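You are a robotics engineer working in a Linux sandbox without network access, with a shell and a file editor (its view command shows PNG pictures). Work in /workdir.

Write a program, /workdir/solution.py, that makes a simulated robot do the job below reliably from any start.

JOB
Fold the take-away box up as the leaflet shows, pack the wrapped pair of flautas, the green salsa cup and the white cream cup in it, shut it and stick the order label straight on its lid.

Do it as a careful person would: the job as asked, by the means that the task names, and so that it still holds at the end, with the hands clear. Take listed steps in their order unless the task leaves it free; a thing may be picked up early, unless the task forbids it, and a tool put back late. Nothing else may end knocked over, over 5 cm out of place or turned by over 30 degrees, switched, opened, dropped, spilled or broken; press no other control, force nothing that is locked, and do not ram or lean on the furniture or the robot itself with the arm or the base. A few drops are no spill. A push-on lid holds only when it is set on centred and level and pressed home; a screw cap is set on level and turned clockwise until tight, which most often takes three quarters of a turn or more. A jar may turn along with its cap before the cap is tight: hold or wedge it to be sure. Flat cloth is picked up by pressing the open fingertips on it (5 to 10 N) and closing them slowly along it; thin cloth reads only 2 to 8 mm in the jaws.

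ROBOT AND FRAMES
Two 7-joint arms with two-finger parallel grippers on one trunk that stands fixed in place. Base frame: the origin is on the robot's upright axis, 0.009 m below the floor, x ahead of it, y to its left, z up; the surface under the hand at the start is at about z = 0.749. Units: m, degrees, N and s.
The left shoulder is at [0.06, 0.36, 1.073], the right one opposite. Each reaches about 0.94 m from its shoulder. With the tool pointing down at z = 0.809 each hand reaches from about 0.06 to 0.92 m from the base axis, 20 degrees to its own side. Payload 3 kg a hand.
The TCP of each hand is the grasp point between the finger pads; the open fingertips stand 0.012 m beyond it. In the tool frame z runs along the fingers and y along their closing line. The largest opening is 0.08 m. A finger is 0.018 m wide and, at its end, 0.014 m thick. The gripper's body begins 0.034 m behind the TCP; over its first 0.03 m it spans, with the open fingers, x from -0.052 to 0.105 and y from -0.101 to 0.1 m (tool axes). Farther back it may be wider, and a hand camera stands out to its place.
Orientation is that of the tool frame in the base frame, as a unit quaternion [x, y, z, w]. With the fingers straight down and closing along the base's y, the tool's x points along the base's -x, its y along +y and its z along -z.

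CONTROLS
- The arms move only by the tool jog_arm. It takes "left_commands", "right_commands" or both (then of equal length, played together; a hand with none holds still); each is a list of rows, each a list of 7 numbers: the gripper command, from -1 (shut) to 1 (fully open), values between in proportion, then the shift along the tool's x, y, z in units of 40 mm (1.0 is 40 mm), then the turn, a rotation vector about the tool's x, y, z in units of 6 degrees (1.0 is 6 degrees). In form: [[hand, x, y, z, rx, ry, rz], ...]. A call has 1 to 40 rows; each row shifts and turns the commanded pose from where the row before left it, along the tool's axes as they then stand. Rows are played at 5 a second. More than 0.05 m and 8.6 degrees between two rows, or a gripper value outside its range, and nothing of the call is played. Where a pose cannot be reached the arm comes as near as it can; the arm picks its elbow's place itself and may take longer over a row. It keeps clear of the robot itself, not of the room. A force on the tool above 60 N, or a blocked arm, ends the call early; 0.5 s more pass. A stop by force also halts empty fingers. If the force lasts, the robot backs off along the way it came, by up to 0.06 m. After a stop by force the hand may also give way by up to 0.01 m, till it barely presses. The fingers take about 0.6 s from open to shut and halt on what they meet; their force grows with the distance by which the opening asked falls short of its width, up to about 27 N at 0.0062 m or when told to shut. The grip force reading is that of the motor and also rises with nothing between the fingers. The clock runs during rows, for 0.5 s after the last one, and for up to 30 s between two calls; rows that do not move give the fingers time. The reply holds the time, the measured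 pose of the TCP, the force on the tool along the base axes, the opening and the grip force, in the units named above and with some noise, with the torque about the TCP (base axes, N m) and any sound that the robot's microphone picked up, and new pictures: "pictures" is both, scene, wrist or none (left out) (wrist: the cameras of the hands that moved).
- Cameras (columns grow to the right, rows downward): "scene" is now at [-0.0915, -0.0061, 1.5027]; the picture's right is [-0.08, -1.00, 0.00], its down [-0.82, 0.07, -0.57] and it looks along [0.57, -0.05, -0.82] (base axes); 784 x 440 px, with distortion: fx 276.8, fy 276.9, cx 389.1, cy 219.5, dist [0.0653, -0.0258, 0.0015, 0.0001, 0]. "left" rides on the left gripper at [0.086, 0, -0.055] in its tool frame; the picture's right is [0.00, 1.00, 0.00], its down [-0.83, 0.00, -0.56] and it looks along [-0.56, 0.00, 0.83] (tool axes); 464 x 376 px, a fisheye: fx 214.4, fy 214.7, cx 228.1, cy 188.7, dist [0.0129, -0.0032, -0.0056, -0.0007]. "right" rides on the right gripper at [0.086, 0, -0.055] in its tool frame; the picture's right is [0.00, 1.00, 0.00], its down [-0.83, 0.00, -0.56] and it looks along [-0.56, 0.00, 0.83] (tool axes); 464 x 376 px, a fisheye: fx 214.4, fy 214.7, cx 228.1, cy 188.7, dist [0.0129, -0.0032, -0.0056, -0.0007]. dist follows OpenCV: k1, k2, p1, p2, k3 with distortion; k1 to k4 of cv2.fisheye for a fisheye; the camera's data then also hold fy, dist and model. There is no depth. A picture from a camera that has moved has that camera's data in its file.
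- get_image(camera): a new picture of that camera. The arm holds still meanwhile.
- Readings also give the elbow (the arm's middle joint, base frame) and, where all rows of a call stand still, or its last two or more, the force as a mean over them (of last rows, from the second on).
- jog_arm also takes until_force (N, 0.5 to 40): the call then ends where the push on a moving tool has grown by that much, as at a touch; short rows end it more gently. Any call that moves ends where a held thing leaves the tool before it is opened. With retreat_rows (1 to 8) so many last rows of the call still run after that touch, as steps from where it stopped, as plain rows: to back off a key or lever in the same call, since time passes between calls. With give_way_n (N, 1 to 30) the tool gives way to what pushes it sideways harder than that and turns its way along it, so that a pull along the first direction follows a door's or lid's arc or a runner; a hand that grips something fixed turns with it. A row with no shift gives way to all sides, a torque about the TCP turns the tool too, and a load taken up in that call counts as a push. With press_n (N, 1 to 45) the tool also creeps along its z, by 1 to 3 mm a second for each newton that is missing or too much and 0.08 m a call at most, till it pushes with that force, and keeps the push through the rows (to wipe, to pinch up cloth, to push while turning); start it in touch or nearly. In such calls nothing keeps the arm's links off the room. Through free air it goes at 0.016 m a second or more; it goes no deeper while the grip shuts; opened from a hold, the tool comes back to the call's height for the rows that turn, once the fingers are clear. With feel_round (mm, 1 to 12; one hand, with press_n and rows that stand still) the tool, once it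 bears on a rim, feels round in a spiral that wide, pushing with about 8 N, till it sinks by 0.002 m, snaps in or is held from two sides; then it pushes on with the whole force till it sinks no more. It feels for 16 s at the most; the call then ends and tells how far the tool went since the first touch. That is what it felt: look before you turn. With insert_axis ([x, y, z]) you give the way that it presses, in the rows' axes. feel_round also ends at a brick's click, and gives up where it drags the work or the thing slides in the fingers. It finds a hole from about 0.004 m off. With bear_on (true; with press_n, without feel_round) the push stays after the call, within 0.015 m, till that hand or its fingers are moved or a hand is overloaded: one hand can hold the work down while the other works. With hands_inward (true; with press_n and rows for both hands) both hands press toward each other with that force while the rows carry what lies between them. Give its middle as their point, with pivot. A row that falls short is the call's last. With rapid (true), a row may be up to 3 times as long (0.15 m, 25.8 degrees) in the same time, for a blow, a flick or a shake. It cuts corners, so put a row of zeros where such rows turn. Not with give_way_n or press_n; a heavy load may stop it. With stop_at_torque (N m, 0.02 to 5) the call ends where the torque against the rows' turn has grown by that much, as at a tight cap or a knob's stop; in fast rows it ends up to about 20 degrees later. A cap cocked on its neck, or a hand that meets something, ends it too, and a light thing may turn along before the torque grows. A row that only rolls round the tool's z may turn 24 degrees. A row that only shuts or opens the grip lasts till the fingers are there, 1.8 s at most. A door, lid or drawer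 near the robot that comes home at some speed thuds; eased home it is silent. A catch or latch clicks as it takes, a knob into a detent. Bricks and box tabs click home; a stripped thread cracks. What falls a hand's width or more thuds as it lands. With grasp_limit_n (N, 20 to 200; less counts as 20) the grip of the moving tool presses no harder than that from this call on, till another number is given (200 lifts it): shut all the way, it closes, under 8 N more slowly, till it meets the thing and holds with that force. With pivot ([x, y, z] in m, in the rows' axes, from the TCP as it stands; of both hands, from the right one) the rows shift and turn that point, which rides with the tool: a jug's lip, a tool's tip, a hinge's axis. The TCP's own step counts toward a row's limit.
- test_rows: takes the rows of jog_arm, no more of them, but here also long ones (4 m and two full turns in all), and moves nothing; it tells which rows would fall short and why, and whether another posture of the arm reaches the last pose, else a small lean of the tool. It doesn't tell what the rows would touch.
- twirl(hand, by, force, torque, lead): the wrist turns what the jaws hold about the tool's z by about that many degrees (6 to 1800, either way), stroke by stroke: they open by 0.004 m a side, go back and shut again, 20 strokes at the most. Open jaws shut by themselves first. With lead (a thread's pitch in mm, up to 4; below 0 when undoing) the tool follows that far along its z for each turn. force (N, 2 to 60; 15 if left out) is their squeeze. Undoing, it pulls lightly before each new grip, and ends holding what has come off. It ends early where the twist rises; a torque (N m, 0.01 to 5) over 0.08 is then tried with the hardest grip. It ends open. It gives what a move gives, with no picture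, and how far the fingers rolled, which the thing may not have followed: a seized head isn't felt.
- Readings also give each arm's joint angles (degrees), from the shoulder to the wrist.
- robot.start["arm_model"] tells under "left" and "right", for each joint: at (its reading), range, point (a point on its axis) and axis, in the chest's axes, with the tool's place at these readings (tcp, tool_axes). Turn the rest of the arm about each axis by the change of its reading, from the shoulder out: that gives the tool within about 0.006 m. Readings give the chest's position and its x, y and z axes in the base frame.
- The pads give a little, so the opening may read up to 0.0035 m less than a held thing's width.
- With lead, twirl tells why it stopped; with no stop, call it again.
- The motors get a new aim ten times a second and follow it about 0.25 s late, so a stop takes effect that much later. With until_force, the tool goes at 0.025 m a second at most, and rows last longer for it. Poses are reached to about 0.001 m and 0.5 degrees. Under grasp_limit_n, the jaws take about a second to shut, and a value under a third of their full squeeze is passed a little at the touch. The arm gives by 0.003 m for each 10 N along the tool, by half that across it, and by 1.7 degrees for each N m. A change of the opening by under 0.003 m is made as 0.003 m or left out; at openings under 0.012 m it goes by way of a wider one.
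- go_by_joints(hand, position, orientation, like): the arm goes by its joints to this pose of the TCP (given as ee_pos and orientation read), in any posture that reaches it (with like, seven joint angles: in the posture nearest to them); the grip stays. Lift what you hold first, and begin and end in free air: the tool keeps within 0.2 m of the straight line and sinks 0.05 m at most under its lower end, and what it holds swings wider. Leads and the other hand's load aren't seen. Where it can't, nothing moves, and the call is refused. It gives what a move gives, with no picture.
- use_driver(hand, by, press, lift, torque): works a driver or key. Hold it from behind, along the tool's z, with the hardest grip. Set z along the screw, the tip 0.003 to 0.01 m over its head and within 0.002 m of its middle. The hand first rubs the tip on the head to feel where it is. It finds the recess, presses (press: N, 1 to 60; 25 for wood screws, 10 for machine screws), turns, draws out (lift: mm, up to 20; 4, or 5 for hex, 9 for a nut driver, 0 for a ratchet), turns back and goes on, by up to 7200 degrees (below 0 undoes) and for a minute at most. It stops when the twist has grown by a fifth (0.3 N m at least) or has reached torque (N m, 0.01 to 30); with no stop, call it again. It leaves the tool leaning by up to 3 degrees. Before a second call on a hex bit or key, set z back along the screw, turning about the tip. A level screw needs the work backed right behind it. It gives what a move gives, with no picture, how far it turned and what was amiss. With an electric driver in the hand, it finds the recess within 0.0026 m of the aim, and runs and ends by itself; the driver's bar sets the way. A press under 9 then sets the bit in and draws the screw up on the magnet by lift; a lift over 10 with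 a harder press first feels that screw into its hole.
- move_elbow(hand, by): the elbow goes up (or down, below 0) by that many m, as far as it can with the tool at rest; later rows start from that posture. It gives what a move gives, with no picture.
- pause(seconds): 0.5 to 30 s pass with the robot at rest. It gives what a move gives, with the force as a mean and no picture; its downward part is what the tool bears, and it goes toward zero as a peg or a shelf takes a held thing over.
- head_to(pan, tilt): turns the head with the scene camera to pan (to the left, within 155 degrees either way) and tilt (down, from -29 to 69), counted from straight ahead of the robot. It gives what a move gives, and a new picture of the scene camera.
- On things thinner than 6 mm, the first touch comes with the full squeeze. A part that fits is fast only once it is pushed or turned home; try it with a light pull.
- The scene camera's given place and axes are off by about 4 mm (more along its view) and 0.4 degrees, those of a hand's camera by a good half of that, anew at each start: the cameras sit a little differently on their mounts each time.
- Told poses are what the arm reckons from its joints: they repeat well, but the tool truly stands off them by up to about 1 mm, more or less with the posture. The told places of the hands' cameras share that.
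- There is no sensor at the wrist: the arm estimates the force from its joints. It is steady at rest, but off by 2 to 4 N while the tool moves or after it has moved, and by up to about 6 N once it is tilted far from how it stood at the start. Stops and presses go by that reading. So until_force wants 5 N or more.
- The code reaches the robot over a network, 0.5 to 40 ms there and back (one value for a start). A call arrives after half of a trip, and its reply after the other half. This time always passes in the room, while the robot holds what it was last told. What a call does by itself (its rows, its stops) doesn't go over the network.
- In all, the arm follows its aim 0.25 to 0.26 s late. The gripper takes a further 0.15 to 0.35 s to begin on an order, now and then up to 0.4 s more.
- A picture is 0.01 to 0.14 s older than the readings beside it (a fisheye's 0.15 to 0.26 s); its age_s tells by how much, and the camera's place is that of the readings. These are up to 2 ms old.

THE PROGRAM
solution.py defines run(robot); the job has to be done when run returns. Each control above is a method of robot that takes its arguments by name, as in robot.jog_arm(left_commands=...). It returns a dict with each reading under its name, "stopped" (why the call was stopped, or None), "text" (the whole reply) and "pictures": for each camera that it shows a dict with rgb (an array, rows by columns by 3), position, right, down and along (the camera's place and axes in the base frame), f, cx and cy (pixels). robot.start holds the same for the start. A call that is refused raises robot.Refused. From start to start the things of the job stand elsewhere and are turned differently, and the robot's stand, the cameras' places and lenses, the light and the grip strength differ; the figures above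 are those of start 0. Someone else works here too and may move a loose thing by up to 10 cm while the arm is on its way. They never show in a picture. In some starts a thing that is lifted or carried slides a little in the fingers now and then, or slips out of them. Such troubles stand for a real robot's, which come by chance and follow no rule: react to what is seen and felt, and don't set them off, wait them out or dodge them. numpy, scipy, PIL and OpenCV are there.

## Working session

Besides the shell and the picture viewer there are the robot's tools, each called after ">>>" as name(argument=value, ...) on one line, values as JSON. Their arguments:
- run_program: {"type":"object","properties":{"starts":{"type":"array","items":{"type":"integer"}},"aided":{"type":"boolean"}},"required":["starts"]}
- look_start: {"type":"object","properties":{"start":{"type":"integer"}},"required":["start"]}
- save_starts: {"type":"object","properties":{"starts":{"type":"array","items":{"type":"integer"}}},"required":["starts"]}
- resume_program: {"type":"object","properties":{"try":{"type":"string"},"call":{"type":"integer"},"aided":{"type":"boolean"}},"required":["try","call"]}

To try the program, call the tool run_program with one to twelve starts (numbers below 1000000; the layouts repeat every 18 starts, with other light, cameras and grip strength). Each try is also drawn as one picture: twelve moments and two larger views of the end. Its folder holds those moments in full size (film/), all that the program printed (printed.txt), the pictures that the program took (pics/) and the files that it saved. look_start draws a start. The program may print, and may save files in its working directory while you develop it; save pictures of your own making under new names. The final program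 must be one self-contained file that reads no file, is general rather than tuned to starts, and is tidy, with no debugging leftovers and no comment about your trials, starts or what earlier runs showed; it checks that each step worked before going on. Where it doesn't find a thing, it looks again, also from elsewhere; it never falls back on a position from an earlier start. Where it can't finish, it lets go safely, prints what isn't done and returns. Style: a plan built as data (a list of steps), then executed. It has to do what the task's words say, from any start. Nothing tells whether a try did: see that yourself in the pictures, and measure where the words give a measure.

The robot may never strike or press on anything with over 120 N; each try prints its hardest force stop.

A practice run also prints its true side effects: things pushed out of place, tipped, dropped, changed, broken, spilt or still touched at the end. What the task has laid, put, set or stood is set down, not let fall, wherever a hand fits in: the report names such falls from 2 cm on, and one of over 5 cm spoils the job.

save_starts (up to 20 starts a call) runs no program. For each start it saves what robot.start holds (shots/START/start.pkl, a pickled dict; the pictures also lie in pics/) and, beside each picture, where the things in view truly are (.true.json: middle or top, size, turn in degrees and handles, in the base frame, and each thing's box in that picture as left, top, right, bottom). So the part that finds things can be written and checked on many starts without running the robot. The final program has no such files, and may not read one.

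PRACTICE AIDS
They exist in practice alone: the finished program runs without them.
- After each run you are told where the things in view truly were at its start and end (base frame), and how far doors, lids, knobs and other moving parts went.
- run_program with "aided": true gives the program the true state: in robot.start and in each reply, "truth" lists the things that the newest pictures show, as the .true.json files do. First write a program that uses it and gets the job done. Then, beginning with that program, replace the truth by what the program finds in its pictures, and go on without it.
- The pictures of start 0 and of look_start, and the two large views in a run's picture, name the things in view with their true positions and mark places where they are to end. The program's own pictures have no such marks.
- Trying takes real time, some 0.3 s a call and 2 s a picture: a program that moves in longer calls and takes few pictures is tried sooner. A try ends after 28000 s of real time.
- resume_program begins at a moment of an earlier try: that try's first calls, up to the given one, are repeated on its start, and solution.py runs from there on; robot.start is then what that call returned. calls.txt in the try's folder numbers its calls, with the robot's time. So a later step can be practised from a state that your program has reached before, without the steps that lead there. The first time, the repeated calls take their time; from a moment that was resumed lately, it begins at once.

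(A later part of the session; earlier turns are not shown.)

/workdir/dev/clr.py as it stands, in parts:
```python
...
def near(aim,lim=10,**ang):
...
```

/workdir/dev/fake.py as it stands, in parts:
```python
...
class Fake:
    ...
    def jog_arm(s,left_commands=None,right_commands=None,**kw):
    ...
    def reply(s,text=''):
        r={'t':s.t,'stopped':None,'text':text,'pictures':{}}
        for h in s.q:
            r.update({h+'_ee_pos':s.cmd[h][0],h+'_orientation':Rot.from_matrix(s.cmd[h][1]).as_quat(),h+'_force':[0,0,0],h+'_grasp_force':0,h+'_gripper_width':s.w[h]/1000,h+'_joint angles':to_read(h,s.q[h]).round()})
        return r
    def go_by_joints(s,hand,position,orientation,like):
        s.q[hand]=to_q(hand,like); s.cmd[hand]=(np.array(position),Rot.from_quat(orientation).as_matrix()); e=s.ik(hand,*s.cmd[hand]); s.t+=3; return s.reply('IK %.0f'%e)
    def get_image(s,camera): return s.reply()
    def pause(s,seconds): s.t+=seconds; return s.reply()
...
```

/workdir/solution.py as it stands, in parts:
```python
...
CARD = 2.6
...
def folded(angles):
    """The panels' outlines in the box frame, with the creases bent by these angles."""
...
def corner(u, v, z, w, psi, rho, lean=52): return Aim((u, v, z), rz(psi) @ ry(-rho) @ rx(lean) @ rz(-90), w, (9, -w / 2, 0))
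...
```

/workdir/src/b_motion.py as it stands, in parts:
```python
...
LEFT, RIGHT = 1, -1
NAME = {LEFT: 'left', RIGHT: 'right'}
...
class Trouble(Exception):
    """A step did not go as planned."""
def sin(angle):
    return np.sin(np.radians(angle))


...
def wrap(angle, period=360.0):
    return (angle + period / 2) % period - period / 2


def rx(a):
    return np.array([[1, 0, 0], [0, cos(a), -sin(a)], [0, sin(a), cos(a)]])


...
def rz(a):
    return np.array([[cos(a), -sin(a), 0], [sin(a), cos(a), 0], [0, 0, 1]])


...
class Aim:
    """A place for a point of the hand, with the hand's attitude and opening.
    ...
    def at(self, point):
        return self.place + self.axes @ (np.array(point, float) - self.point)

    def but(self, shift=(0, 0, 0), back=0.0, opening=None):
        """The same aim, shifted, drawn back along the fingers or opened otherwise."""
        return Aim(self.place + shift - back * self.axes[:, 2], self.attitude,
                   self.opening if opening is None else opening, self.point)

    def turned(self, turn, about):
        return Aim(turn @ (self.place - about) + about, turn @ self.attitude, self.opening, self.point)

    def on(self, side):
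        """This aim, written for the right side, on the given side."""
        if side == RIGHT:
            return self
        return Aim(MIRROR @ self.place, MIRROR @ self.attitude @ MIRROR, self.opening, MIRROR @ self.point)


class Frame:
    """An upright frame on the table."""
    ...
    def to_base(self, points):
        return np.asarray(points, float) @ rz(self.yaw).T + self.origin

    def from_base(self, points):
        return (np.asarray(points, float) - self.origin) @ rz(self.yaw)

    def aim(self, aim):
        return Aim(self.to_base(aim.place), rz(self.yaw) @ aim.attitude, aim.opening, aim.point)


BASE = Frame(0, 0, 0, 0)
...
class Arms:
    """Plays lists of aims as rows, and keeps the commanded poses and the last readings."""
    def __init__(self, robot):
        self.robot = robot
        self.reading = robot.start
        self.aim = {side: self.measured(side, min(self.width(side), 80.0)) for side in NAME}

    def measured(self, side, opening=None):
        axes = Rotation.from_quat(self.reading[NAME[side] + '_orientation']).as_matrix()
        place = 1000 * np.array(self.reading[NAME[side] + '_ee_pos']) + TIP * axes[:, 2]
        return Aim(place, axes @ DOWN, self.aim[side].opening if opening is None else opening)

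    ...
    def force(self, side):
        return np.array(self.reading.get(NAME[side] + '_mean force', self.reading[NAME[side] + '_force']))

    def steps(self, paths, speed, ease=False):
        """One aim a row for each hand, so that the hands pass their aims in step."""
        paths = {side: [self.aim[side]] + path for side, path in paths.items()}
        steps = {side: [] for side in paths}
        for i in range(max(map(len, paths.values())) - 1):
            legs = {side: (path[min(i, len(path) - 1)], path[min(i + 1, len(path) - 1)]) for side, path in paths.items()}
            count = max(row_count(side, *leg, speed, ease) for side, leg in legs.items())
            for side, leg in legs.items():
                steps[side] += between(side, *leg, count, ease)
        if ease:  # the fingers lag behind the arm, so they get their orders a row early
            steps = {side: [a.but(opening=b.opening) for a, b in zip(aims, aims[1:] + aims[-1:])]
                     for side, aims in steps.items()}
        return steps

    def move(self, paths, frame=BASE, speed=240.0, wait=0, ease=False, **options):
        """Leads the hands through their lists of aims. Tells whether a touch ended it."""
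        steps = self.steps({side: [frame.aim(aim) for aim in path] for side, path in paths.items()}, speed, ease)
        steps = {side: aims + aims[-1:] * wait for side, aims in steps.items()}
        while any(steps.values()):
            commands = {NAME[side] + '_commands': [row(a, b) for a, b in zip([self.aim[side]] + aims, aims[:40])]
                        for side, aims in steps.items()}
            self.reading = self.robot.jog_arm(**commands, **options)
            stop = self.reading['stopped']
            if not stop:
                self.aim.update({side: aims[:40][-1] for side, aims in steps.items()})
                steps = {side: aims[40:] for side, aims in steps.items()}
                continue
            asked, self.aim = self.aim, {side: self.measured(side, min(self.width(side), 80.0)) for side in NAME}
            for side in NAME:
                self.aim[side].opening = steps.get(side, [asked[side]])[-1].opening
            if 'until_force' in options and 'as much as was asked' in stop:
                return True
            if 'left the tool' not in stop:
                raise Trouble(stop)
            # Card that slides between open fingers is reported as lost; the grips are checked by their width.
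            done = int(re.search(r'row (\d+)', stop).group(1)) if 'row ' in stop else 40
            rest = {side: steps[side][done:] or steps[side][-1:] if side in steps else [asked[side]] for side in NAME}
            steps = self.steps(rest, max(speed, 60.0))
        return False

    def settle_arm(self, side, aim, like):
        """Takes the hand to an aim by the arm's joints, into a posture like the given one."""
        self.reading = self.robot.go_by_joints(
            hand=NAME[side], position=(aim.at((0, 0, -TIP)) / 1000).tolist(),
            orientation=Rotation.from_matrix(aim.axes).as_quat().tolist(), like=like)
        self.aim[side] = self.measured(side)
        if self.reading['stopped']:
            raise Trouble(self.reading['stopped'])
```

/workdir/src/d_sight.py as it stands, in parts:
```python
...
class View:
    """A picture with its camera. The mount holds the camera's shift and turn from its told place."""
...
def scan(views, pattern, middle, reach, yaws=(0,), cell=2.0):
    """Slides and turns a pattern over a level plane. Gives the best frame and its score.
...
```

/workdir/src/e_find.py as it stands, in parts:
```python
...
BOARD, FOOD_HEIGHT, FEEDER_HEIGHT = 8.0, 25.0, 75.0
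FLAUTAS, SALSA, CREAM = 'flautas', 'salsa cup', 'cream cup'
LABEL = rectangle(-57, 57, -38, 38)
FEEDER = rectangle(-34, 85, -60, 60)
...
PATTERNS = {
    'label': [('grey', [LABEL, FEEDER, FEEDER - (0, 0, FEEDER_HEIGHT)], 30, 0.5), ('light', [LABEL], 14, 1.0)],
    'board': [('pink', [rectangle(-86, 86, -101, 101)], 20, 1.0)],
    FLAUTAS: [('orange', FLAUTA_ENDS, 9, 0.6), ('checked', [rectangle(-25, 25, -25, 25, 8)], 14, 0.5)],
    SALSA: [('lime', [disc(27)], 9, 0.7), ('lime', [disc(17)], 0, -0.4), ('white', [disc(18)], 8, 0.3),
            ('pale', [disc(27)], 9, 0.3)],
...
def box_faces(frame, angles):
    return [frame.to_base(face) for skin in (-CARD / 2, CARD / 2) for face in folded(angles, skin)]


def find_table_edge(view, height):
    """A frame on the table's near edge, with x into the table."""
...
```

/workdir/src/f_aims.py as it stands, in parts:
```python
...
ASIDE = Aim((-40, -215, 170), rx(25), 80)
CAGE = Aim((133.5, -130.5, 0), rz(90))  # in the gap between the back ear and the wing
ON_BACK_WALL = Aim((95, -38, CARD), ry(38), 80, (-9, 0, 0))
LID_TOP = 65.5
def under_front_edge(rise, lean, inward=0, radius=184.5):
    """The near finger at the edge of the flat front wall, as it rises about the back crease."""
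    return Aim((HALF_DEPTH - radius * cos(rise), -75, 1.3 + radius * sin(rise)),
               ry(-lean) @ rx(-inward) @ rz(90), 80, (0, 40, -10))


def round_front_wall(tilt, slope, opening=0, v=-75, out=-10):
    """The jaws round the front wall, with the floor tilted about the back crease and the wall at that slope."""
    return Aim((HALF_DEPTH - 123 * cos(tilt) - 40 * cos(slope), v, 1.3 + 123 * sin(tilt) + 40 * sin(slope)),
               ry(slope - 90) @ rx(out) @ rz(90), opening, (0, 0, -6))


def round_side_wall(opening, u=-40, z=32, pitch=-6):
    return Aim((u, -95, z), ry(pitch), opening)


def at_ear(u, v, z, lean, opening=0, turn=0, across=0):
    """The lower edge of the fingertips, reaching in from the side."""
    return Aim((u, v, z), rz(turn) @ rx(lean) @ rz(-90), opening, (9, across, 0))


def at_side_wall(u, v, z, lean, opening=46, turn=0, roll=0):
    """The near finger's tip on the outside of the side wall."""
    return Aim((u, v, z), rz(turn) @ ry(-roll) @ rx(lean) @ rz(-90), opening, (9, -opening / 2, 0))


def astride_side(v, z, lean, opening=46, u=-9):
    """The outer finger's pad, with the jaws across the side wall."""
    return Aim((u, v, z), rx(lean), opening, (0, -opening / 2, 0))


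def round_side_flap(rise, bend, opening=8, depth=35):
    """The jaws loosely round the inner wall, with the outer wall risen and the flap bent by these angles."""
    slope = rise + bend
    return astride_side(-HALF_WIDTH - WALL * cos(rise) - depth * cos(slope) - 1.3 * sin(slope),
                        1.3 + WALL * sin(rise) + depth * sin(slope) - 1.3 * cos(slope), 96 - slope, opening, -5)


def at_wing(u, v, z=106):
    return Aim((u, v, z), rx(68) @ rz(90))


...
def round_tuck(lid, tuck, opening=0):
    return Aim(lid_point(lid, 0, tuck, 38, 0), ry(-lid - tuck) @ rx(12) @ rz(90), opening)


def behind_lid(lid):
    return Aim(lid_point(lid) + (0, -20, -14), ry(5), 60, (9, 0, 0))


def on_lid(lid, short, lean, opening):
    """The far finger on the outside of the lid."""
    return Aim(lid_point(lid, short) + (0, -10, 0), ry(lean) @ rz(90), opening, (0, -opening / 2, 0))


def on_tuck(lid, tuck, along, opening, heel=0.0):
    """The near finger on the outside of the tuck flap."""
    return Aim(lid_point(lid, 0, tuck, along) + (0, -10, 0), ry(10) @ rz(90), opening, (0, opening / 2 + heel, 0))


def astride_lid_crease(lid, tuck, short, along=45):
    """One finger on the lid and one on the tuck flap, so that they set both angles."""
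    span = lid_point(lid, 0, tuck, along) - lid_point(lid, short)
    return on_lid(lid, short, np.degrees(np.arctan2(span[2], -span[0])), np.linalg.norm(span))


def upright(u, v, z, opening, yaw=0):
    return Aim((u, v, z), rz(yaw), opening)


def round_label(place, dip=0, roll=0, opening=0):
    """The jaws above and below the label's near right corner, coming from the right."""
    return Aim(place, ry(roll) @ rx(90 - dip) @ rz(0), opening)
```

```bash
cd /workdir && sed -i 's/ @ rz(0), opening)/, opening)/' src/f_aims.py && cat >> src/e_find.py <<'E'


class Eyes:
    """Takes pictures and keeps what they told about the things."""

    def __init__(self, robot, arms):
        self.robot, self.arms = robot, arms
        self.mounts = {camera: np.zeros(6) for camera in ('scene', 'left', 'right')}
        self.box, self.creases = None, {}
        self.label, self.food, self.cup_width = None, {}, 55.0

    def views_in(self, reply):
        hands = {name: self.arms.measured(side, self.arms.width(side)) for side, name in NAME.items()}
        return [View(camera, picture, self.mounts[camera], hands) for camera, picture in reply['pictures'].items()]

    def look(self, *cameras):
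        self.arms.rest(0.5)
        return [view for camera in cameras for view in self.views_in(self.robot.get_image(camera=camera))]

    def find_blank(self, views):
        frame, score = scan(views, [('green', folded({}), 25, 1)], (500, 0, 745), (300, 450), range(-180, 180, 5), 5.0)
        if score < 0.6:
            raise Trouble('the flat box is not to be seen')
        self.box = frame
        self.gauge([view for view in views if view.camera != 'scene'], 15)

    def gauge(self, views, height_slack):
        """Fits the flat blank and the mounts of the hand cameras to views from several sides."""
        fit = Fit(views, lambda values: box_faces(Frame(*values), {}), [*self.box.origin, self.box.yaw],
                  [20, 20, height_slack, 6], 'green', adjust=('left', 'right'))
        if fit.share < 0.8:
            raise Trouble('the views of the flat box do not agree')
        self.box = Frame(*fit.values)
        for camera, mount in fit.mounts.items():
            self.mounts[camera][:] = mount

    def find_box(self, views, *loose):
        """Measures the box's place and the angles of the named creases. Tells how far the place was off."""
        def shape(values):
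            return box_faces(Frame(*values[:2], old.origin[2], values[2]), {**self.creases, **dict(zip(loose, values[3:]))})

        def fit_from(frame):
            return Fit(views, shape, [*frame.origin[:2], frame.yaw, *[self.creases.get(name, 0) for name in loose]],
                       [10, 10, 4] + [12] * len(loose), 'green')

        old = self.box
        fit = fit_from(old)
        if fit.share < 0.8:
            faces = folded(self.creases)
            lift = (0, 0, np.vstack(faces)[:, 2].mean())
            frame, _ = scan(views[:1], [('green', [face - lift for face in faces], 25, 1)], old.origin + lift, 130,
                            old.yaw + np.arange(-45, 46, 5), 4.0)
            fit = max(fit, fit_from(frame), key=lambda f: f.share)
        if fit.share < 0.5:
            raise Trouble('the box does not look as it should')
        self.box = Frame(*fit.values[:2], old.origin[2], fit.values[2])
        self.creases.update(zip(loose, fit.values[3:]))
        return self.box.gap(old)

    def find_food(self, views, name, middle, reach):
        """The frame of a piece of food, with the origin under its middle, at the given middle's height."""
        lift = (0, 0, 0.6 * FOOD_HEIGHT if name == FLAUTAS else FOOD_HEIGHT)
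        frame, score = scan(views, PATTERNS[name], np.add(middle, lift), reach, range(-90, 90, 6) if name == FLAUTAS else (0,))
        if score < 0.33:
            return None
        frame, _ = scan(views, PATTERNS[name], frame.origin, 8, frame.yaw + np.arange(-6, 7) if name == FLAUTAS else (0,), 1.0)
        return Frame(*(frame.origin - lift), frame.yaw)

    def find_label(self, views, middle, reach):
        """The frame of the label on its feeder, with x toward its far end."""
        frame, score = scan(views, PATTERNS['label'], middle, reach, range(-72, 73, 4), 4.0)
        return frame if score > 0.35 else None

    def fit_label(self, views, frame):
        fit = Fit(views, lambda values: [Frame(*values[:2], frame.origin[2], values[2]).to_base(LABEL)],
                  [*frame.origin[:2], frame.yaw], [8, 8, 5], reaches=(10, 5, 3))
        return Frame(*fit.values[:2], frame.origin[2], fit.values[2]) if fit.share > 0.4 else None
E
python - <<'E'
s=open('/workdir/src/b_motion.py').read()
s=s.replace('''    def aim(self, aim):
''','''    def gap(self, other):
        """How far a point 60 mm from the origin may move on the way to the other frame."""
        return np.linalg.norm(self.origin - other.origin) + 60 * abs(sin(self.yaw - other.yaw))

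    def aim(self, aim):
''')
s=s.replace('''        self.reading = robot.start
''','''        self.reading = robot.start
        self.clicks = 0
''')
s=s.replace('''            self.reading = self.robot.jog_arm(**commands, **options)
            stop = self.reading['stopped']
''','''            stop = self.take(self.robot.jog_arm(**commands, **options))
''')
s=s.replace('''    def steps(self, paths''','''    def take(self, reply):
        """Keeps a reply's readings and tells why its call was stopped, if it was."""
        self.reading = reply
        self.clicks += sum(line.count('click') for line in reply['text'].splitlines() if line.startswith('heard'))
        return reply['stopped']

    def rest(self, seconds):
        self.take(self.robot.pause(seconds=seconds))

    def steps(self, paths''')
s=s.replace('''        self.reading = self.robot.go_by_joints(
''','''        stop = self.take(self.robot.go_by_joints(
''').replace('''like=like)
        self.aim[side] = self.measured(side)
        if self.reading['stopped']:
            raise Trouble(self.reading['stopped'])''','''like=like))
        self.aim[side] = self.measured(side)
        if stop:
            raise Trouble(stop)''')
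open('/workdir/src/b_motion.py','w').write(s)
E
cat > src/g_job.py <<'E'


# ---------------------------------------------------------------- the work

def both(*aims):
    return {side: list(aims) for side in NAME}


def need(condition, trouble):
    if not condition:
        raise Trouble(trouble)


class Job:
    """The steps of the job. Each raises Trouble where it did not work."""

    def __init__(self, robot):
        self.robot = robot
        self.arms = Arms(robot)
        self.eyes = Eyes(robot, self.arms)
        self.gauge_views, self.at_edge, self.at_work = [], None, None

    def move(self, paths, frame=None, **options):
        return self.arms.move({side: [aim.on(side) for aim in aims] for side, aims in paths.items()},
                              frame or self.eyes.box, **options)

    def hand(self, side, frame=None):
        return lambda *aims, **options: self.move({side: aims}, frame, **options)

    def here(self, side):
        """The hand's aim in the box frame, written for the right hand."""
        aim, box = self.arms.aim[side], self.eyes.box
        return Aim(box.from_base(aim.at((0, 0, 0))), rz(-box.yaw) @ aim.attitude, aim.opening).on(side)

    def see_box(self, sides, *loose):
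        return self.eyes.find_box(self.eyes.look(*[NAME[side] for side in sides]), *loose)

    def holds(self, side, least, most, what):
        need(least < self.arms.width(side) < most, f'the {NAME[side]} hand does not hold {what}')

    # ---- the flat blank

    def survey(self):
        eyes = self.eyes
        views = eyes.views_in(self.robot.start)
        scene = [view for view in views if view.camera == 'scene']
        eyes.find_blank(views)
        self.gauge_views = [view for view in views if view.camera != 'scene']
        middle = Frame(*eyes.box.to_base((60, 0, 0)), 0)
        for aim in (upright(-40, -190, 260, 80, 90), upright(20, -150, 170, 80, 170)):
            self.move(both(aim), middle)
            self.gauge_views += eyes.look('left', 'right')
        eyes.gauge(self.gauge_views, 15)

        table = eyes.box.origin[2]
        edge = find_table_edge(scene[0], table)
        board, score = scan(scene, PATTERNS['board'], middle.to_base((0, 380, BOARD)), 300, range(-90, 90, 6), 5.0)
        eyes.label = eyes.find_label(scene, middle.to_base((0, -380, FEEDER_HEIGHT)), 260)
        need(edge and eyes.label and score > 0.25, 'the table edge, the board or the label is not to be seen')
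        eyes.food = dict.fromkeys((FLAUTAS, SALSA, CREAM), board)
        left = board.to_base(PATTERNS['board'][0][1][0])[:, 1].min()
        right = eyes.label.to_base(FEEDER)[:, 1].max()
        halfway = (left + right) / 2 + 15
        y = np.clip(-40, min(right + 310, halfway), max(left - 280, halfway))
        x = edge.origin[0] + 102 - (y - edge.origin[1]) * np.tan(np.radians(edge.yaw))
        self.at_edge, self.at_work = (x, y, edge.yaw), (np.clip(450, x + 5, x + 95), y, 0)

    def slide_to_edge(self):
        eyes, loose = self.eyes, CAGE.but((4, -11, 0))
        self.move(both(loose.but((0, 0, 130))))
        self.see_box(NAME)
        for _ in range(4):
            self.move(both(loose.but((0, 0, 25))))
            if self.see_box(NAME) < 5:
                break
            self.gauge_views = []
        self.move(both(loose.but((0, 0, 7))), speed=60)
        need(self.move(both(loose.but((0, 0, -10))), speed=10, until_force=6), 'the table was not felt')
        self.move({side: [self.here(side).but((0, 0, -1.5))] for side in NAME}, wait=1)
        touch = {side: self.arms.measured(side).place[2] for side in NAME}
        eyes.box.origin[2] = table = np.mean(list(touch.values()))
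        if self.gauge_views:
            eyes.gauge(self.gauge_views, 0.2)
        self.gauge_views, eyes.box.origin[2] = [], table
        cage = {side: CAGE.but((0, 0, touch[side] - table - 1.0)) for side in NAME}
        self.move({side: [cage[side].but((4, -11, 1)), cage[side]] for side in NAME}, speed=30)
        start, end = np.array([*eyes.box.origin, eyes.box.yaw]), np.insert(self.at_edge, 2, table)
        self.arms.move({side: [Frame(*pose).aim(cage[side].on(side)) for pose in np.linspace(start, end, 11)[1:]]
                        for side in NAME}, speed=70)
        eyes.box = Frame(*end)
        self.move(both(CAGE.but((3, -8, 0)), CAGE.but((3, -8, 110))), speed=100)
        need(self.see_box(NAME) < 10, 'the flat box did not follow to the table edge')

    def take_front_wall(self):
        left, right = self.hand(LEFT), self.hand(RIGHT)
        clear = under_front_edge(0, 10, radius=192)
        self.move({RIGHT: [ON_BACK_WALL.but((0, -60, 100)), ON_BACK_WALL.but((0, 0, 10))],
                   LEFT: [upright(-60, -130, 110, 80, 90), clear.but((0, 0, 30))]})
        right(ON_BACK_WALL.but((0, 0, -7)), speed=30)
        left(clear, under_front_edge(0, 10), speed=40)
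        left(*[under_front_edge(*pose) for pose in ((2, 16), (5, 25), (10, 35), (20, 38, 4), (30, 38, 7.5), (42, 36, 10))],
             speed=100)
        left(round_front_wall(54, 54, 80), speed=80)
        left(round_front_wall(54, 54), wait=3)
        right(ON_BACK_WALL.but((0, 0, 10)), ON_BACK_WALL.but((60, -200, 160)))
        self.holds(LEFT, 1.5, 5, 'the front wall')

    def bend_back_wall(self):
        def nearer(tilt, slope, by=100, up=0):
            return round_front_wall(tilt, slope).but((-by, 0, up))

        left = self.hand(LEFT)
        left(nearer(62, 68, 0, 14), nearer(75, 82, up=14), speed=130)
        left(nearer(88, 96, up=3), speed=80)
        left(*[nearer(tilt, tilt + 9) for tilt in (100, 112, 124, 136)], speed=100, wait=20)
        left(*[nearer(tilt, tilt, up=3) for tilt in (115, 95, 75)], speed=130)
        left(*[nearer(*pose) for pose in ((62, 66, 50, 10), (55, 60, 0, 8), (40, 58, 0, 0), (30, 65, 0, 1),
                                          (20, 72, 0, 2), (10, 80, 0, 3), (0, 90, 0, 4))], speed=100)
        self.eyes.box = Frame(*np.insert(self.at_work, 2, self.eyes.box.origin[2]))
        self.move({LEFT: [nearer(0, 90, 0, 4)], RIGHT: [ASIDE]}, speed=120)
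        self.holds(LEFT, 1.5, 5, 'the front wall')
        self.eyes.creases.update(front=90, back=60)
        self.see_box([RIGHT], 'back')
        need(self.eyes.creases['back'] > 45, 'the back wall does not stay up')

    def hold_front_wall(self):
        left, grip = self.hand(LEFT), HOLDS[RIGHT][0]
        left(self.here(LEFT).but(opening=8), wait=2)
        left(grip.but(opening=8))
        left(grip, wait=3)
        self.holds(LEFT, 1.5, 5, 'the front wall')
        self.see_box([RIGHT], 'back')

    # ---- the sides

    def fold_ears(self, side):
        hand = self.hand(side)
        hand(at_ear(-88, -145, 140, 35), at_ear(-88, -135, 90, 35))
        hand(at_ear(-88, -135, 38, 35), speed=80)
        hand(at_ear(-55, -127, 38, 40), at_ear(-32, -106, 38, 40), at_ear(-28, -80, 38, 45, 0, -10), speed=100)
        hand(at_ear(-28, -135, 38, 45), at_ear(-10, -170, 45, 30, 80), at_ear(108, -165, 45, 35, 80, 0, 40), speed=150)
        hand(at_ear(108, -136, 36, 35, 80, 0, 40), speed=100)
        hand(at_ear(55, -128, 38, 40, 80, 5, 40), at_ear(36, -108, 38, 48, 80, 10, 40), speed=100)
        hand(at_ear(25, -106, 38, 52, 50, 0, 25), wait=2)
        hand(at_ear(25, -68, 33, 57, 50, 0, 25), speed=60, wait=12)
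        hand(at_ear(25, -135, 38, 45, 50, 0, 25), speed=60)
        hand(at_ear(-10, -180, 70, 40, 80), ASIDE)
        ears = [f'{NAME[side]} front ear', f'{NAME[side]} back ear']
        self.eyes.creases.update(dict.fromkeys(ears, 75))
        self.see_box([side], 'back', *ears)

    def raise_side(self, side):
        """The other hand tilts the box, so that this one gets round the flat side flap and bends it up."""
        def tilted(aim):
            return aim.turned(rx(-tilt), (0, edge, 0))

        hand, (_, edge, tilt) = self.hand(side), HOLDS[side]
        grip = self.here(-side)
        self.hand(-side)(tilted(grip.on(LEFT)).on(LEFT), speed=60)
        hand(tilted(astride_side(-245, 40, 37)), tilted(astride_side(-245, -16, 37)), speed=160)
        hand(*map(tilted, (astride_side(-217, -14, 40), astride_side(-214, 0, 42),
                           round_side_flap(12, 25, 46, 50), round_side_flap(14, 30, 46))), speed=70)
        hand(tilted(round_side_flap(14, 30)), wait=2)
        self.move({side: [round_side_flap(40, 20)], -side: [grip]}, speed=60)
        hand(round_side_flap(58, 12), round_side_flap(75, 8), round_side_flap(90, 3), speed=80, wait=6)
        hand(astride_side(-100, 100, 25), speed=35)
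        hand(astride_side(-72, 96, 45), astride_side(-60, 82, 55), speed=80, wait=6)
        hand(astride_side(-150, 110, 55), astride_side(-175, 130, 45), at_side_wall(0, -180, 130, 38, 80), speed=150)

    def square_first_side(self):
        """The far finger pulls the back wall upright; the side wall, pressed against its edge, keeps it so."""
        hand = self.hand(RIGHT)
        hand(at_side_wall(20, -178, 66, 39, 80), at_side_wall(20, -160, 42, 48, 80), speed=80)
        hand(at_side_wall(20, -130, 44, 59, 80, 6), at_side_wall(20, -103, 49, 66, 80, 11),
             at_side_wall(-18, -102, 50, 66, 80, 10), speed=60)
        hand(at_side_wall(-19, -91, 50, 66, 80, 4), at_side_wall(-18, -93, 50, 60, 80, -9), speed=20)
        hand(at_side_wall(-18, -93, 50, 50, 46, -9), speed=30, ease=True, wait=1)
        hand(at_side_wall(-18, -93, 50, 45, 46, -10, 40), astride_side(-93, 50, 45), astride_side(-93, 50, 28),
             astride_side(-93, 49, 12), astride_side(-93, 46, 2), speed=40)

    def stand_second_side(self):
        hand, other, grip = self.hand(LEFT), self.hand(RIGHT), self.here(RIGHT)
        hand(at_side_wall(-16, -180, 62, 38), at_side_wall(-16, -160, 42, 48), speed=80)
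        hand(at_side_wall(-16, -130, 44, 55), at_side_wall(-16, -101, 50, 55, 46, -9),
             at_side_wall(-18, -101, 50, 45, 46, -10, 40), speed=60)
        hand(astride_side(-100, 50, 45), astride_side(-100, 36, 38), speed=40)
        other(grip.but(opening=36), wait=3)
        other(Aim((-20, -100, 75), rx(15), 36), ASIDE, speed=100)
        hand(astride_side(-100, 38, 20), speed=30)

    def lock_side(self, side, v):
        """Folds the inner wall down against the outer one and presses its tabs into the floor."""
        hand, clicks = self.hand(side), self.arms.clicks
        hand(astride_side(v, 36, 3, 42), astride_side(v, 27, 0, 25), speed=25, ease=True, wait=1)
        hand(astride_side(v, 27, 7, 17), astride_side(v, 27, 10, 12), speed=15, ease=True, wait=3)
        hand(astride_side(v, 27, 0, 9), speed=15, wait=4)
        hand(astride_side(v, 27, 0, 10), astride_side(v, 13, 0, 10), speed=15, wait=3)
        hand(astride_side(v - 5, 26, 0, 20), speed=30, wait=2)
        need(self.arms.clicks >= clicks + 2, f'the {NAME[side]} tabs did not click in')
        self.eyes.creases.update({f'{NAME[side]} {part}': 90 for part in ('front ear', 'back ear', 'outer', 'top', 'inner')},
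                                 back=89)

    def change_hands(self):
        left, right, grip = self.hand(LEFT), self.hand(RIGHT), HOLDS[LEFT][0]
        offset = (0, self.here(RIGHT).place[1] - grip.place[1], 0)
        right(grip.but(offset, opening=20), speed=60)
        right(grip.but(offset), wait=3)
        self.holds(RIGHT, 7, 12, 'the side wall')
        free = self.here(LEFT).but(opening=50)
        left(free, wait=2)
        left(free.but(back=70), free.but((0, -50, 20), back=70))
        right(grip, speed=40)
        self.arms.settle_arm(LEFT, self.eyes.box.aim(at_ear(-88, -145, 140, 35).on(LEFT)), [10, 0, 8, 155, 90, 30, 15])
        self.see_box([LEFT], 'lid')

    # ---- the lid

    def clamp(self, side):
        hand, grip = self.hand(side), round_side_wall(28)
        hand(grip.but((0, -70, 100)), grip.but((0, 0, 60)))
        hand(grip, speed=60)
        hand(grip.but(opening=0), wait=3)
        self.holds(side, 7, 12, 'the side wall')

    def unclamp(self, side):
        hand, free = self.hand(side), self.here(side).but(opening=26)
        hand(free, wait=3)
        hand(free.but((-3, 0, 60)), speed=120)
        hand(ASIDE)

    def fold_wing(self, side):
        hand = self.hand(side)
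        self.see_box(NAME, 'lid')
        self.clamp(-side)
        hand(at_wing(40, -190, 140), at_wing(88, -160), speed=200)
        hand(at_wing(86, -127), speed=80)
        hand(*[at_wing(*spot) for spot in ((55, -123), (40, -109), (27, -90), (18, -75), (23, -61), (26, -57))],
             speed=50, wait=14)
        hand(at_wing(15, -80), at_wing(15, -150, 115), speed=100)
        hand(ASIDE)
        self.eyes.creases[f'{NAME[side]} wing'] = 82
        self.see_box([side], 'lid', f'{NAME[side]} wing')

    def fold_tuck(self):
        """Bends the tuck flap while it swings the lid back, out of the way of the packing hand."""
        hand, lid = self.hand(LEFT), self.eyes.creases['lid'] - 1
        hand(round_tuck(lid, 0, 50).but((0, -160, 50)), round_tuck(lid, 0, 50).but(back=50))
        hand(round_tuck(lid, 0, 50), speed=80)
        hand(round_tuck(lid, 0), wait=4)
        self.holds(LEFT, 1.5, 5, 'the tuck flap')
        hand(*[round_tuck(*pose) for pose in ((-15, 15), (-30, 35), (-45, 55), (-60, 75), (-75, 95), (-90, 112), (-102, 125))],
             speed=70, wait=14)
        hand(round_tuck(-88, 108), round_tuck(-74, 90), round_tuck(-60, 72), speed=80)
        hand(round_tuck(-60, 72, 30), wait=3)
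        hand(round_tuck(-60, 72, 30).but(back=50), speed=100)
        hand(BESIDE_LID)
        self.eyes.creases.update(lid=-59, tuck=70)
        self.see_box([LEFT], 'lid', 'tuck')
        need(self.eyes.creases['lid'] < -45 and self.eyes.creases['tuck'] > 45, 'the lid does not stay back')

    def raise_lid(self):
        hand, start = self.hand(LEFT), self.eyes.creases['lid'] - 10
        hand(upright(60, -200, 230, 60, 20), behind_lid(start).but((12, 0, 120)))
        hand(behind_lid(start).but((12, 0, 0)), speed=100)
        hand(*map(behind_lid, np.linspace(start, 0, 6)), speed=80, wait=10)
        hand(behind_lid(-15), behind_lid(-30), behind_lid(-45), behind_lid(-45).but((0, 0, 80)), speed=120)
        hand(BESIDE_LID)
        self.eyes.creases['lid'] = -24
        self.see_box([LEFT], 'lid', 'tuck')

    def shut_lid(self):
        hand, lid, tuck = self.hand(LEFT), self.eyes.creases['lid'], self.eyes.creases['tuck']
        above = on_tuck(lid, tuck, 51, 62, 13.5).but((14, 0, 16))
        hand(above.but((0, 0, 30)))
        hand(above, on_tuck(lid + 3, 90, 51, 62, 13.5), on_tuck(lid + 8, 112, 51, 62, 13.5), speed=60)
        hand(on_tuck(-8, 114, 39, 55), astride_lid_crease(-3, 112, 24, 39), speed=40, ease=True, wait=2)
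        hand(astride_lid_crease(-3, 130, 30, 41), astride_lid_crease(-3, 144, 34, 43), speed=40, ease=True, wait=12)
        hand(astride_lid_crease(-3, 115, 34), speed=40, ease=True)
        self.unclamp(RIGHT)
        hand(*[astride_lid_crease(lid, 110, min(76, 36 + 0.8 * lid)) for lid in (12, 22, 34, 45, 55, 61, 67)],
             speed=35, ease=True)
        hand(on_lid(70, 74, -4, 80), on_lid(74, 72, 14, 80), on_lid(79, 70, 24, 80), on_lid(85, 70, 24, 80),
             on_lid(91, 70, 24, 80), speed=25, wait=2)
        hand(on_lid(91, 70, 24, 80).but((0, 0, 40)), speed=40)
        hand(BESIDE_LID)
        self.eyes.creases.update({'lid': 90, 'tuck': 90, 'back': 90, 'left wing': 90, 'right wing': 90})
        self.see_box(NAME, 'lid')

    # ---- the food

    def see_food(self, name, reach=60):
        frame = self.eyes.find_food(self.eyes.look('left'), name, self.eyes.food[name].origin, reach)
        need(frame, f'the {name} is not to be seen')
        moved, self.eyes.food[name] = frame.gap(self.eyes.food[name]), frame
        return moved

    def grip_yaw(self, name):
        food = self.eyes.food
        if name == FLAUTAS:
            return wrap(food[name].yaw + 60, 180) - 60
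        others = np.array([frame.origin for other, frame in food.items() if other != name])

        def room(yaw):
            fingers = Frame(*food[name].origin, yaw).to_base([(0, -50, 0), (0, 50, 0)])
            return min(np.linalg.norm(fingers[:, None] - others, axis=2).min(), 65) - abs(yaw + 30) / 20

        return max(range(-120, 61, 10), key=room)

    def pick(self, name):
        eyes, hand = self.eyes, self.hand(LEFT)
        over = Frame(*eyes.food[name].origin, 0)
        self.move({LEFT: [upright(0, 0, 190, 80, 30)]}, over)
        views = eyes.look('left')
        for other, frame in eyes.food.items():
            if frame.gap(eyes.box) > 150:
                eyes.food[other] = eyes.find_food(views, other, frame.origin, 190) or frame
        opening, height, heights = (70, 8, [110, 40]) if name == FLAUTAS else (80, 15, [110, 40])
        for _ in range(8):
            spot = Frame(*eyes.food[name].origin, self.grip_yaw(name))
            self.move({LEFT: [upright(0, 0, heights[0], opening)]}, spot, speed=140)
            moved = self.see_food(name, 130)
            heights = heights[1:] if moved < 4 or heights[0] > 50 and moved < 20 else heights
            if not heights:
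                break
        grip = self.hand(LEFT, Frame(*eyes.food[name].origin, spot.yaw))
        need(not grip(upright(0, 0, height, opening), speed=25, until_force=8), f'a finger landed on something near the {name}')
        grip(upright(0, 0, height, 0), wait=5, grasp_limit_n=20)
        grip(upright(0, 0, 105, 0), speed=120)
        self.holds(LEFT, 40, 64, 'the ' + name)

    def pack_flautas(self):
        def held(u, z, opening=0, v=0):
            return Aim((u, v, z), rz(90) @ rx(-8), opening)

        hand = self.hand(LEFT)
        self.pick(FLAUTAS)
        hand(held(-30, 125, v=-170), held(-20, 120), speed=150)
        self.holds(LEFT, 40, 64, 'the flautas')
        hand(held(0, 72), held(0, 38), speed=60)
        hand(held(0, 26), speed=20)
        hand(held(0, 26, 58), wait=4)
        hand(held(-4, 80, 58), upright(-40, 0, 90, 80, 90), speed=80)
        self.eyes.food[FLAUTAS] = Frame(*self.eyes.box.to_base((0, 0, CARD)), 90)
        self.see_food(FLAUTAS)
        v = -self.eyes.box.from_base(self.eyes.food[FLAUTAS].origin)[1]
        hand(upright(-90, v, 76, 80, 90), upright(-90, v, 30, 80, 90), speed=70)
        hand(upright(-90, v, 20, 80, 90), upright(-46, v, 20, 80, 90), speed=30)
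        hand(upright(-56, v, 20, 80, 90), upright(-56, v, 100, 80, 90), speed=80)
        self.see_food(FLAUTAS)
        hand(upright(-56, -200, 150, 80, 90))

    def pack_cup(self, name, v):
        hand = self.hand(LEFT)
        self.pick(name)
        width = self.arms.width(LEFT) + 2.5
        hand(upright(-30, -200, 112, 0), upright(-24, v, 105, 0), speed=150)
        self.holds(LEFT, 40, 64, 'the ' + name)
        hand(upright(-24, v, 32, 0), speed=60)
        hand(upright(-24, v, 22, 0), speed=20)
        hand(upright(-24, v, 22, width + 5), wait=4)
        hand(upright(-24, v, 40, width + 5), speed=50)
        if name == SALSA:
            hand(upright(-24, -26, 40, 13), speed=60, wait=2)
            hand(upright(-24, -26, 22, 13), upright(-24, 61 - width, 22, 13), speed=35)
            hand(upright(-24, -10, 22, 13), upright(-24, -10, 50, 13), speed=60)
        hand(self.here(LEFT).but((0, 0, 60)), upright(-24, 0, 115, 80), speed=100)
        self.eyes.food[name] = Frame(*self.eyes.box.to_base((-24, -v, CARD)), 0)
        self.see_food(name)
        hand(upright(-30, -200, 150, 80))

    # ---- the label

    def take_label(self):
        eyes = self.eyes
        self.move({RIGHT: [upright(10, 0, 110, 80)]}, eyes.label)
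        views = eyes.look('right')
        found = eyes.find_label(views, eyes.label.origin, 130)
        found = found and eyes.fit_label(views, found)
        need(found, 'the label is not to be seen')
        eyes.label, hand, corner = found, self.hand(RIGHT, found), round_label((-48, -26, 0), 32, opening=40)
        hand(Aim((-80, -50, 35), rx(30), 40), corner.but((-5, -30, 0)), speed=150)
        hand(corner, speed=50)
        hand(corner.but(opening=0), wait=6)
        hand(corner.but((52, 0, 112), opening=0), speed=40)

    def lay_label(self):
        def held(v, z, roll=0, opening=0):
            return round_label((-44, v, z), 0, roll, opening)

        def pin(z):
            return Aim((42, 12, z), rx(20) @ rz(90), 0, (9, 0, 0))

        left, right = self.hand(LEFT), self.hand(RIGHT)
        self.move({RIGHT: [round_label((0, -240, 190), 15), held(-60, 185)], LEFT: [upright(0, -40, 190, 80, 90)]}, speed=120)
        right(held(-60, 118), speed=50)
        self.eyes.look('left')
        right(held(-60, 110), held(-60, 110, 6), held(-60, 110, 12), held(-60, 110, 18), speed=30)
        left(pin(95), speed=120)
        left(pin(70), speed=40)
        left(pin(63), speed=15, wait=3)
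        right(held(-60, 110, 18, 24), wait=4)
        right(held(-95, 110, 18, 24), speed=30)
        right(held(-160, 150, 18, 24), ASIDE, speed=150)
        left(pin(70), speed=10)
        left(upright(0, -40, 150, 80, 90), speed=120)
        self.see_box(NAME, 'lid')

    def press_label(self):
        eyes, hand = self.eyes, self.hand(LEFT)
        label = eyes.fit_label(eyes.look('left'), Frame(*eyes.box.to_base((0, -40, LID_TOP)), eyes.box.yaw))
        need(label, 'the label is not on the lid')
        u0, v0, _ = eyes.box.from_base(label.origin)
        for opening, places in ((0, (47, 28, 9, -9, -28, -47)), (36, (-47, -28, -9, 9, 28, 47, -35))):
            hand(upright(u0 + places[0], -v0, 90, opening), speed=150)
            for u in places:
                hand(upright(u0 + u, -v0, 76, opening), speed=80)
                hand(upright(u0 + u, -v0, 61 + u / 40, opening), speed=20, wait=1)
                hand(upright(u0 + u, -v0, 76, opening), speed=20)
        hand(upright(0, -40, 150, 80, 90), speed=120)
        self.see_box(NAME, 'lid')
E
cat >> src/f_aims.py <<'E'


BESIDE_LID = Aim((70, -150, 215), rx(20) @ rz(90), 80)
# For the side being folded: the other hand's grip, and the edge and angle by which it tilts the box.
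HOLDS = {RIGHT: (round_front_wall(0, 90, v=-80, out=27).but((0, 0, 1)), 230, 12),
         LEFT: (round_side_wall(0, -20, 26, 8), 99.6, 15)}
E
cat > src/h_plan.py <<'E'


# ---------------------------------------------------------------- the plan

PLAN = [
    ('survey the table', Job.survey),
    ('slide the flat box to the table edge', Job.slide_to_edge),
    ('take the front wall', Job.take_front_wall),
    ('bend the back and front walls up', Job.bend_back_wall),
    ('hold the front wall', Job.hold_front_wall),
    ('fold the right ears', Job.fold_ears, RIGHT),
    ('raise the right side', Job.raise_side, RIGHT),
    ('square the right side', Job.square_first_side),
    ('lock the right side', Job.lock_side, RIGHT, -93.5),
    ('change hands', Job.change_hands),
    ('fold the left ears', Job.fold_ears, LEFT),
    ('raise the left side', Job.raise_side, LEFT),
    ('stand the left side', Job.stand_second_side),
    ('lock the left side', Job.lock_side, LEFT, -100),
    ('let go', Job.unclamp, LEFT),
    ('fold the right wing', Job.fold_wing, RIGHT),
    ('let go', Job.unclamp, LEFT),
    ('fold the left wing', Job.fold_wing, LEFT),
    ('fold the tuck flap', Job.fold_tuck),
    ('let go', Job.unclamp, RIGHT),
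    ('pack the flautas', Job.pack_flautas),
    ('pack the salsa cup', Job.pack_cup, SALSA, 30),
    ('pack the cream cup', Job.pack_cup, CREAM, -30),
    ('look', Job.see_box, NAME, 'lid'),
    ('hold the box', Job.clamp, RIGHT),
    ('raise the lid', Job.raise_lid),
    ('shut the lid', Job.shut_lid),
    ('take the label', Job.take_label),
    ('lay the label', Job.lay_label),
    ('press the label', Job.press_label),
]
E
cat > dev/tail2.py <<'E'


# ---- dev only
import pickle, base64, copy, traceback
np.set_printoptions(precision=1, suppress=True, linewidth=200)
LOG = open('log.txt', 'w')
def log(*a): print(*a, file=LOG, flush=True)
def short(n): return ''.join(w[0] for w in n.split()[2:]).upper()
TRUE_NAME = {FLAUTAS: 'wrapped pair of flautas', SALSA: 'green salsa cup', CREAM: 'white cream cup'}
CREASE = {'front': 'FW', 'back': 'BW', 'lid': 'L', 'tuck': 'TF', **{f'{s} {p}': s[0].upper() + c for s in ('left', 'right') for p, c in
          (('front ear', 'FE'), ('back ear', 'BE'), ('wing', 'LW'), ('outer', 'OW'), ('top', 'WT'), ('inner', 'IW'))}}
class Spy:
    def __init__(s, r): s.r = r; s.n = 0; s.T = {}; s.all = {t['name']: t for t in r.start.get('truth', [])}; s.start = r.start; s.Refused = r.Refused; s.fake = type(r).__name__ == 'Fake'
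    def __getattr__(s, k):
        def f(**kw):
            s.n += 1; o = getattr(s.r, k)(**kw)
            if k == 'get_image': s.T.update({t['name']: t for t in o.get('truth', [])}); s.all.update(s.T)
            return o
        return f
def fmt(a): return '[' + ' '.join('%.0f' % x for x in a) + ']'
def true_box(T, near):
    b = T.get('take-away box'); ang = {short(t['name']): t['now'] for t in T.values() if 'now' in t}
    F = None
    if b and b['tilt'] < 5: F = Frame(*1000 * np.array(b['centre'][:2]), near.origin[2], near.yaw + wrap(b['yaw'] + 90 - near.yaw, 180))
    for n, off in (('front wall', (-61.5, 0)), ('back wall', (61.5, 0)), ('right outer wall', (0, -98.3)), ('left outer wall', (0, 98.3))):
        t = T.get('take-away box ' + n)
        if t and not F and not b:
            yaw = near.yaw + wrap(np.degrees(np.arctan2(t['axis'][1], t['axis'][0])) - near.yaw, 90)
            F = Frame(*(1000 * np.array(t['pivot'][:2]) - rz(yaw)[:2, :2] @ off), near.origin[2], yaw)
    l = T.get('take-away box lid')
    if F and l and 'BW' not in ang:
        d = F.from_base(1000 * np.array(l['pivot'])); ang['BW'] = np.degrees(np.arctan2(d[2] - 1.3, d[0] - 61.5))
    for n in ('left', 'right'):
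        e = T.get('take-away box %s back ear' % n)
        if F and e and 'BW' not in ang:
            d = F.from_base(1000 * np.array(e['centre'])); ang['BW'] = np.degrees(np.arctan2(d[2] - 1.3, d[0] - 61.5) - np.arctan2(27.5 * sin(e['now']), 30.7))
    return F, ang
def state_line(T, F):
    if F is None: return ''
    G, ang = true_box(T, F); b = T.get('take-away box'); o = []
    if b: o.append('box%s y%.0f t%s' % (fmt(F.from_base(1000 * np.array(b['centre']))), wrap(b['yaw'] + 90 - F.yaw, 180), b['tilt']))
    elif G: o.append('box~%s y%.0f' % (fmt(F.from_base(G.origin)[:2]), G.yaw - F.yaw))
    o += sorted('%s=%.0f' % kv for kv in ang.items() if abs(kv[1]) > 1.5 and (abs(kv[1] - 90) > 1.5 or kv[0] in ('BW', 'L')))
    for k, n in (*TRUE_NAME.items(), ('label', 'order label')):
        t = T.get(n)
        if t and (np.abs(F.from_base(1000 * np.array(t['centre']))[1]) < 120 or t['tilt'] > 3): o.append('%s%s y%.0f t%s' % (k[:5], fmt(F.from_base(1000 * np.array(t['centre']))), wrap(t['yaw'] + 90 - F.yaw, 180), t['tilt']))
    return ' '.join(o)
def run(robot):
    spy = Spy(robot); job = Job(spy); A, E = job.arms, job.eyes; cur = [0, '']; looks = []
    move0, look0, box0, food0, label0, fitl0, gauge0 = A.move, E.look, E.find_box, E.find_food, E.find_label, E.fit_label, E.gauge
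    def move(paths, frame=BASE, **kw):
        try: return move0(paths, frame, **kw)
        finally:
            known = ('stops so far', 't:', 'left_', 'right_', 'chest', 'head', 'left joints', 'right joints')
            ex = ' | '.join(l[:200] for l in A.reading['text'].split('\n') if l and not l.startswith(known))
            ex = re.sub(r'the force on the tool changed by as much.*', 'TOUCH', ex); o = []
            for h, p in paths.items():
                a = frame.aim(p[-1]); m = A.measured(h); d = frame.from_base(m.at(a.point)) - p[-1].place; f = A.force(h) @ rz(frame.yaw)
                o.append('%s%s%s w%.1f%s' % (NAME[h][0].upper(), fmt(p[-1].place), ' d' + fmt(d) if np.abs(d).max() > 1.6 else '', A.width(h), ' F' + fmt(f) if np.abs(f).max() > 5 else ''))
                print(h, list(m.place), Rotation.from_matrix(m.axes).as_quat().tolist(), list(A.reading[NAME[h] + '_joint angles']), file=open('joints.txt', 'a'))
            st = ''
            if cur[0] in VERBOSE and not spy.fake:
                spy.T = {}; spy.get_image(camera=NAME[h]); st = ':: ' + state_line(spy.T, E.box)
            log(' t%.0f' % A.reading['t'], ' '.join(o), ex, st)
    def look(*c):
        spy.T = {}
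        if spy.fake: return []
        V = look0(*c); log('   look', len(looks), *c, state_line(spy.T, E.box))
        looks.append(1); hands = {n: vars(A.measured(h, A.width(h))) for h, n in NAME.items()}
        pickle.dump(dict(step=cur[:], pics={v.camera: v.lens for v in V}, hands=hands, T=spy.T, mounts=E.mounts, box=E.box and vars(E.box), creases=E.creases), open('look%03d.pkl' % (len(looks) - 1), 'wb'))
        return V
    def find_box(V, *loose, **kw):
        if spy.fake: E.creases.update({n: E.creases.get(n, 0) for n in loose}); return 0
        old = E.box; oldc = dict(E.creases); G, ang = true_box(spy.T, old)
        try: r = box0(V, *loose, **kw)
        except Trouble as e:
            log('   SIGHT FAILED', e); r = 0
            if 'box' not in TRUST: raise
        log('   box', fmt([*E.box.origin[:2], E.box.yaw]), 'moved %.0f' % r, 'err %s' % np.r_[G.from_base(E.box.origin)[:2], E.box.yaw - G.yaw] if G else '', ' '.join('%s %.0f/%.0f' % (CREASE[n], E.creases.get(n, 0), ang.get(CREASE[n], np.nan)) for n in loose))
        if 'box' in TRUST:
            E.creases.update({n: ang.get(CREASE[n], oldc.get(n, 0)) for n in loose})
            if not G: E.box = old; r = 0
            elif G.gap(E.box) > 2: E.box = G; r = G.gap(old)
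        return r
    def thing(n, z, dy=0):
        t = spy.all.get(n); return t and Frame(*1000 * np.array(t['centre'][:2]), z, t['yaw'] + dy)
    def find_food(V, name, middle, reach):
        G = thing(TRUE_NAME[name], middle[2])
        if G and name != FLAUTAS: G.yaw = 0
        if spy.fake: return G if np.linalg.norm(G.origin - middle) < 200 else Frame(*middle, 90)
        F = food0(V, name, middle, reach)
        log('   ' + name, F and fmt([*F.origin[:2], F.yaw]), 'err %s' % np.r_[(F.origin - G.origin)[:2], wrap(F.yaw - G.yaw, 180)] if F and G else '')
        return G if 'food' in TRUST and G else F
    def label_by(f, z):
        def g(V, *a):
            G = thing('order label', z(*a), 90)
            if spy.fake: return G if cur[0] < 28 else a[0]
            F = f(V, *a); log('   label', F and fmt([*F.origin[:2], F.yaw]), 'err %s' % np.r_[(F.origin - G.origin)[:2], wrap(F.yaw - G.yaw, 180)] if F and G else '')
            return G if 'label' in TRUST and G else F
        return g
    def gauge(V, k):
        gauge0(V, k); b = spy.all.get('take-away box')
        log('   gauge', np.r_[E.box.origin, E.box.yaw], 'err %s' % np.r_[E.box.origin - 1000 * np.array([*b['centre'][:2], b['foot_top_z'][0]]), wrap(E.box.yaw - b['yaw'] - 90, 180)] if b else '', E.mounts['left'], E.mounts['right'])
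    A.move, E.look, E.find_box, E.find_food, E.gauge = move, look, find_box, find_food, gauge
    E.find_label, E.fit_label = label_by(label0, lambda m, r: m[2]), label_by(fitl0, lambda f, *a: f.origin[2])
    enc = lambda o: ('F', vars(o)) if isinstance(o, Frame) else ('A', vars(o)) if isinstance(o, Aim) else {k: enc(v) for k, v in o.items()} if isinstance(o, dict) else o
    def dec(o):
        if isinstance(o, tuple) and isinstance(o[0], str): x = object.__new__({'F': Frame, 'A': Aim}[o[0]]); vars(x).update(o[1]); return x
        return {k: dec(v) for k, v in o.items()} if isinstance(o, dict) else o
    parts = lambda: [{k: enc(v) for k, v in vars(o).items() if not callable(v) and k not in ('robot', 'arms', 'eyes', 'reading', 'gauge_views')} for o in (job, A, E)]
    if STATE:
        spy.n, S = pickle.loads(base64.b64decode(STATE))
        for o, s in zip((job, A, E), S): vars(o).update(dec(s))
    for i, (what, action, *args) in list(enumerate(PLAN))[FIRST:LAST + 1]:
        cur[:] = i, what; log('== %d %s @%d' % (i, what, spy.n)); pickle.dump((spy.n, parts()), open('state%02d.pkl' % i, 'wb'))
        try: action(job, *args)
        except Exception as e:
            log('TROUBLE', e if isinstance(e, Trouble) else traceback.format_exc()); look('left', 'right'); return
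    log('END', state_line(spy.all, E.box))
E
cat > dev/build.py <<'E'
"""usage: build.py [last=N] [from=RUN:STEP] [verbose=a-b,c] [trust=box,food,label]"""
import sys,glob,base64,pickle
o=dict(a.split('=') for a in sys.argv[1:]); first=0; st=''
if 'from' in o:
    r,first=o['from'].split(':'); first=int(first); d=glob.glob('/workdir/runs/'+r+'*')[0]; b=open(d+'/state%02d.pkl'%first,'rb').read(); st=base64.b64encode(b).decode(); print('resume',d.split('/')[-1],'call',pickle.loads(b)[0])
vb=[i for p in o.get('verbose','').split(',') if p for i in range(int(p.split('-')[0]),int(p.split('-')[-1])+1)]
src=''.join(open(f).read() for f in sorted(glob.glob('/workdir/src/*.py')))+open('/workdir/dev/tail2.py').read()
src+='\nFIRST, LAST, VERBOSE, TRUST, STATE = %r\n'%((first,int(o.get('last',99)),vb,o.get('trust','box,food,label').split(','),st),)
open('/workdir/solution.py','w').write(src)
E
python dev/build.py; cat > dev/dry2.sh <<'E'
python /workdir/dev/fake.py $1 | awk '/^==/{s=$2} /:-?[0-9]+\(|TROUBLE|Error|File|IK [1-9]/{print s, $0}' | sed -E 's/ t[0-9]+//; s/ w[0-9.]+//g' | tr -s ' '
E
chmod +x dev/dry2.sh; time dev/dry2.sh 14
```

```text
1 TROUBLE the table was not felt
real	0m1.751s
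user	0m1.805s
sys	0m0.093s
```

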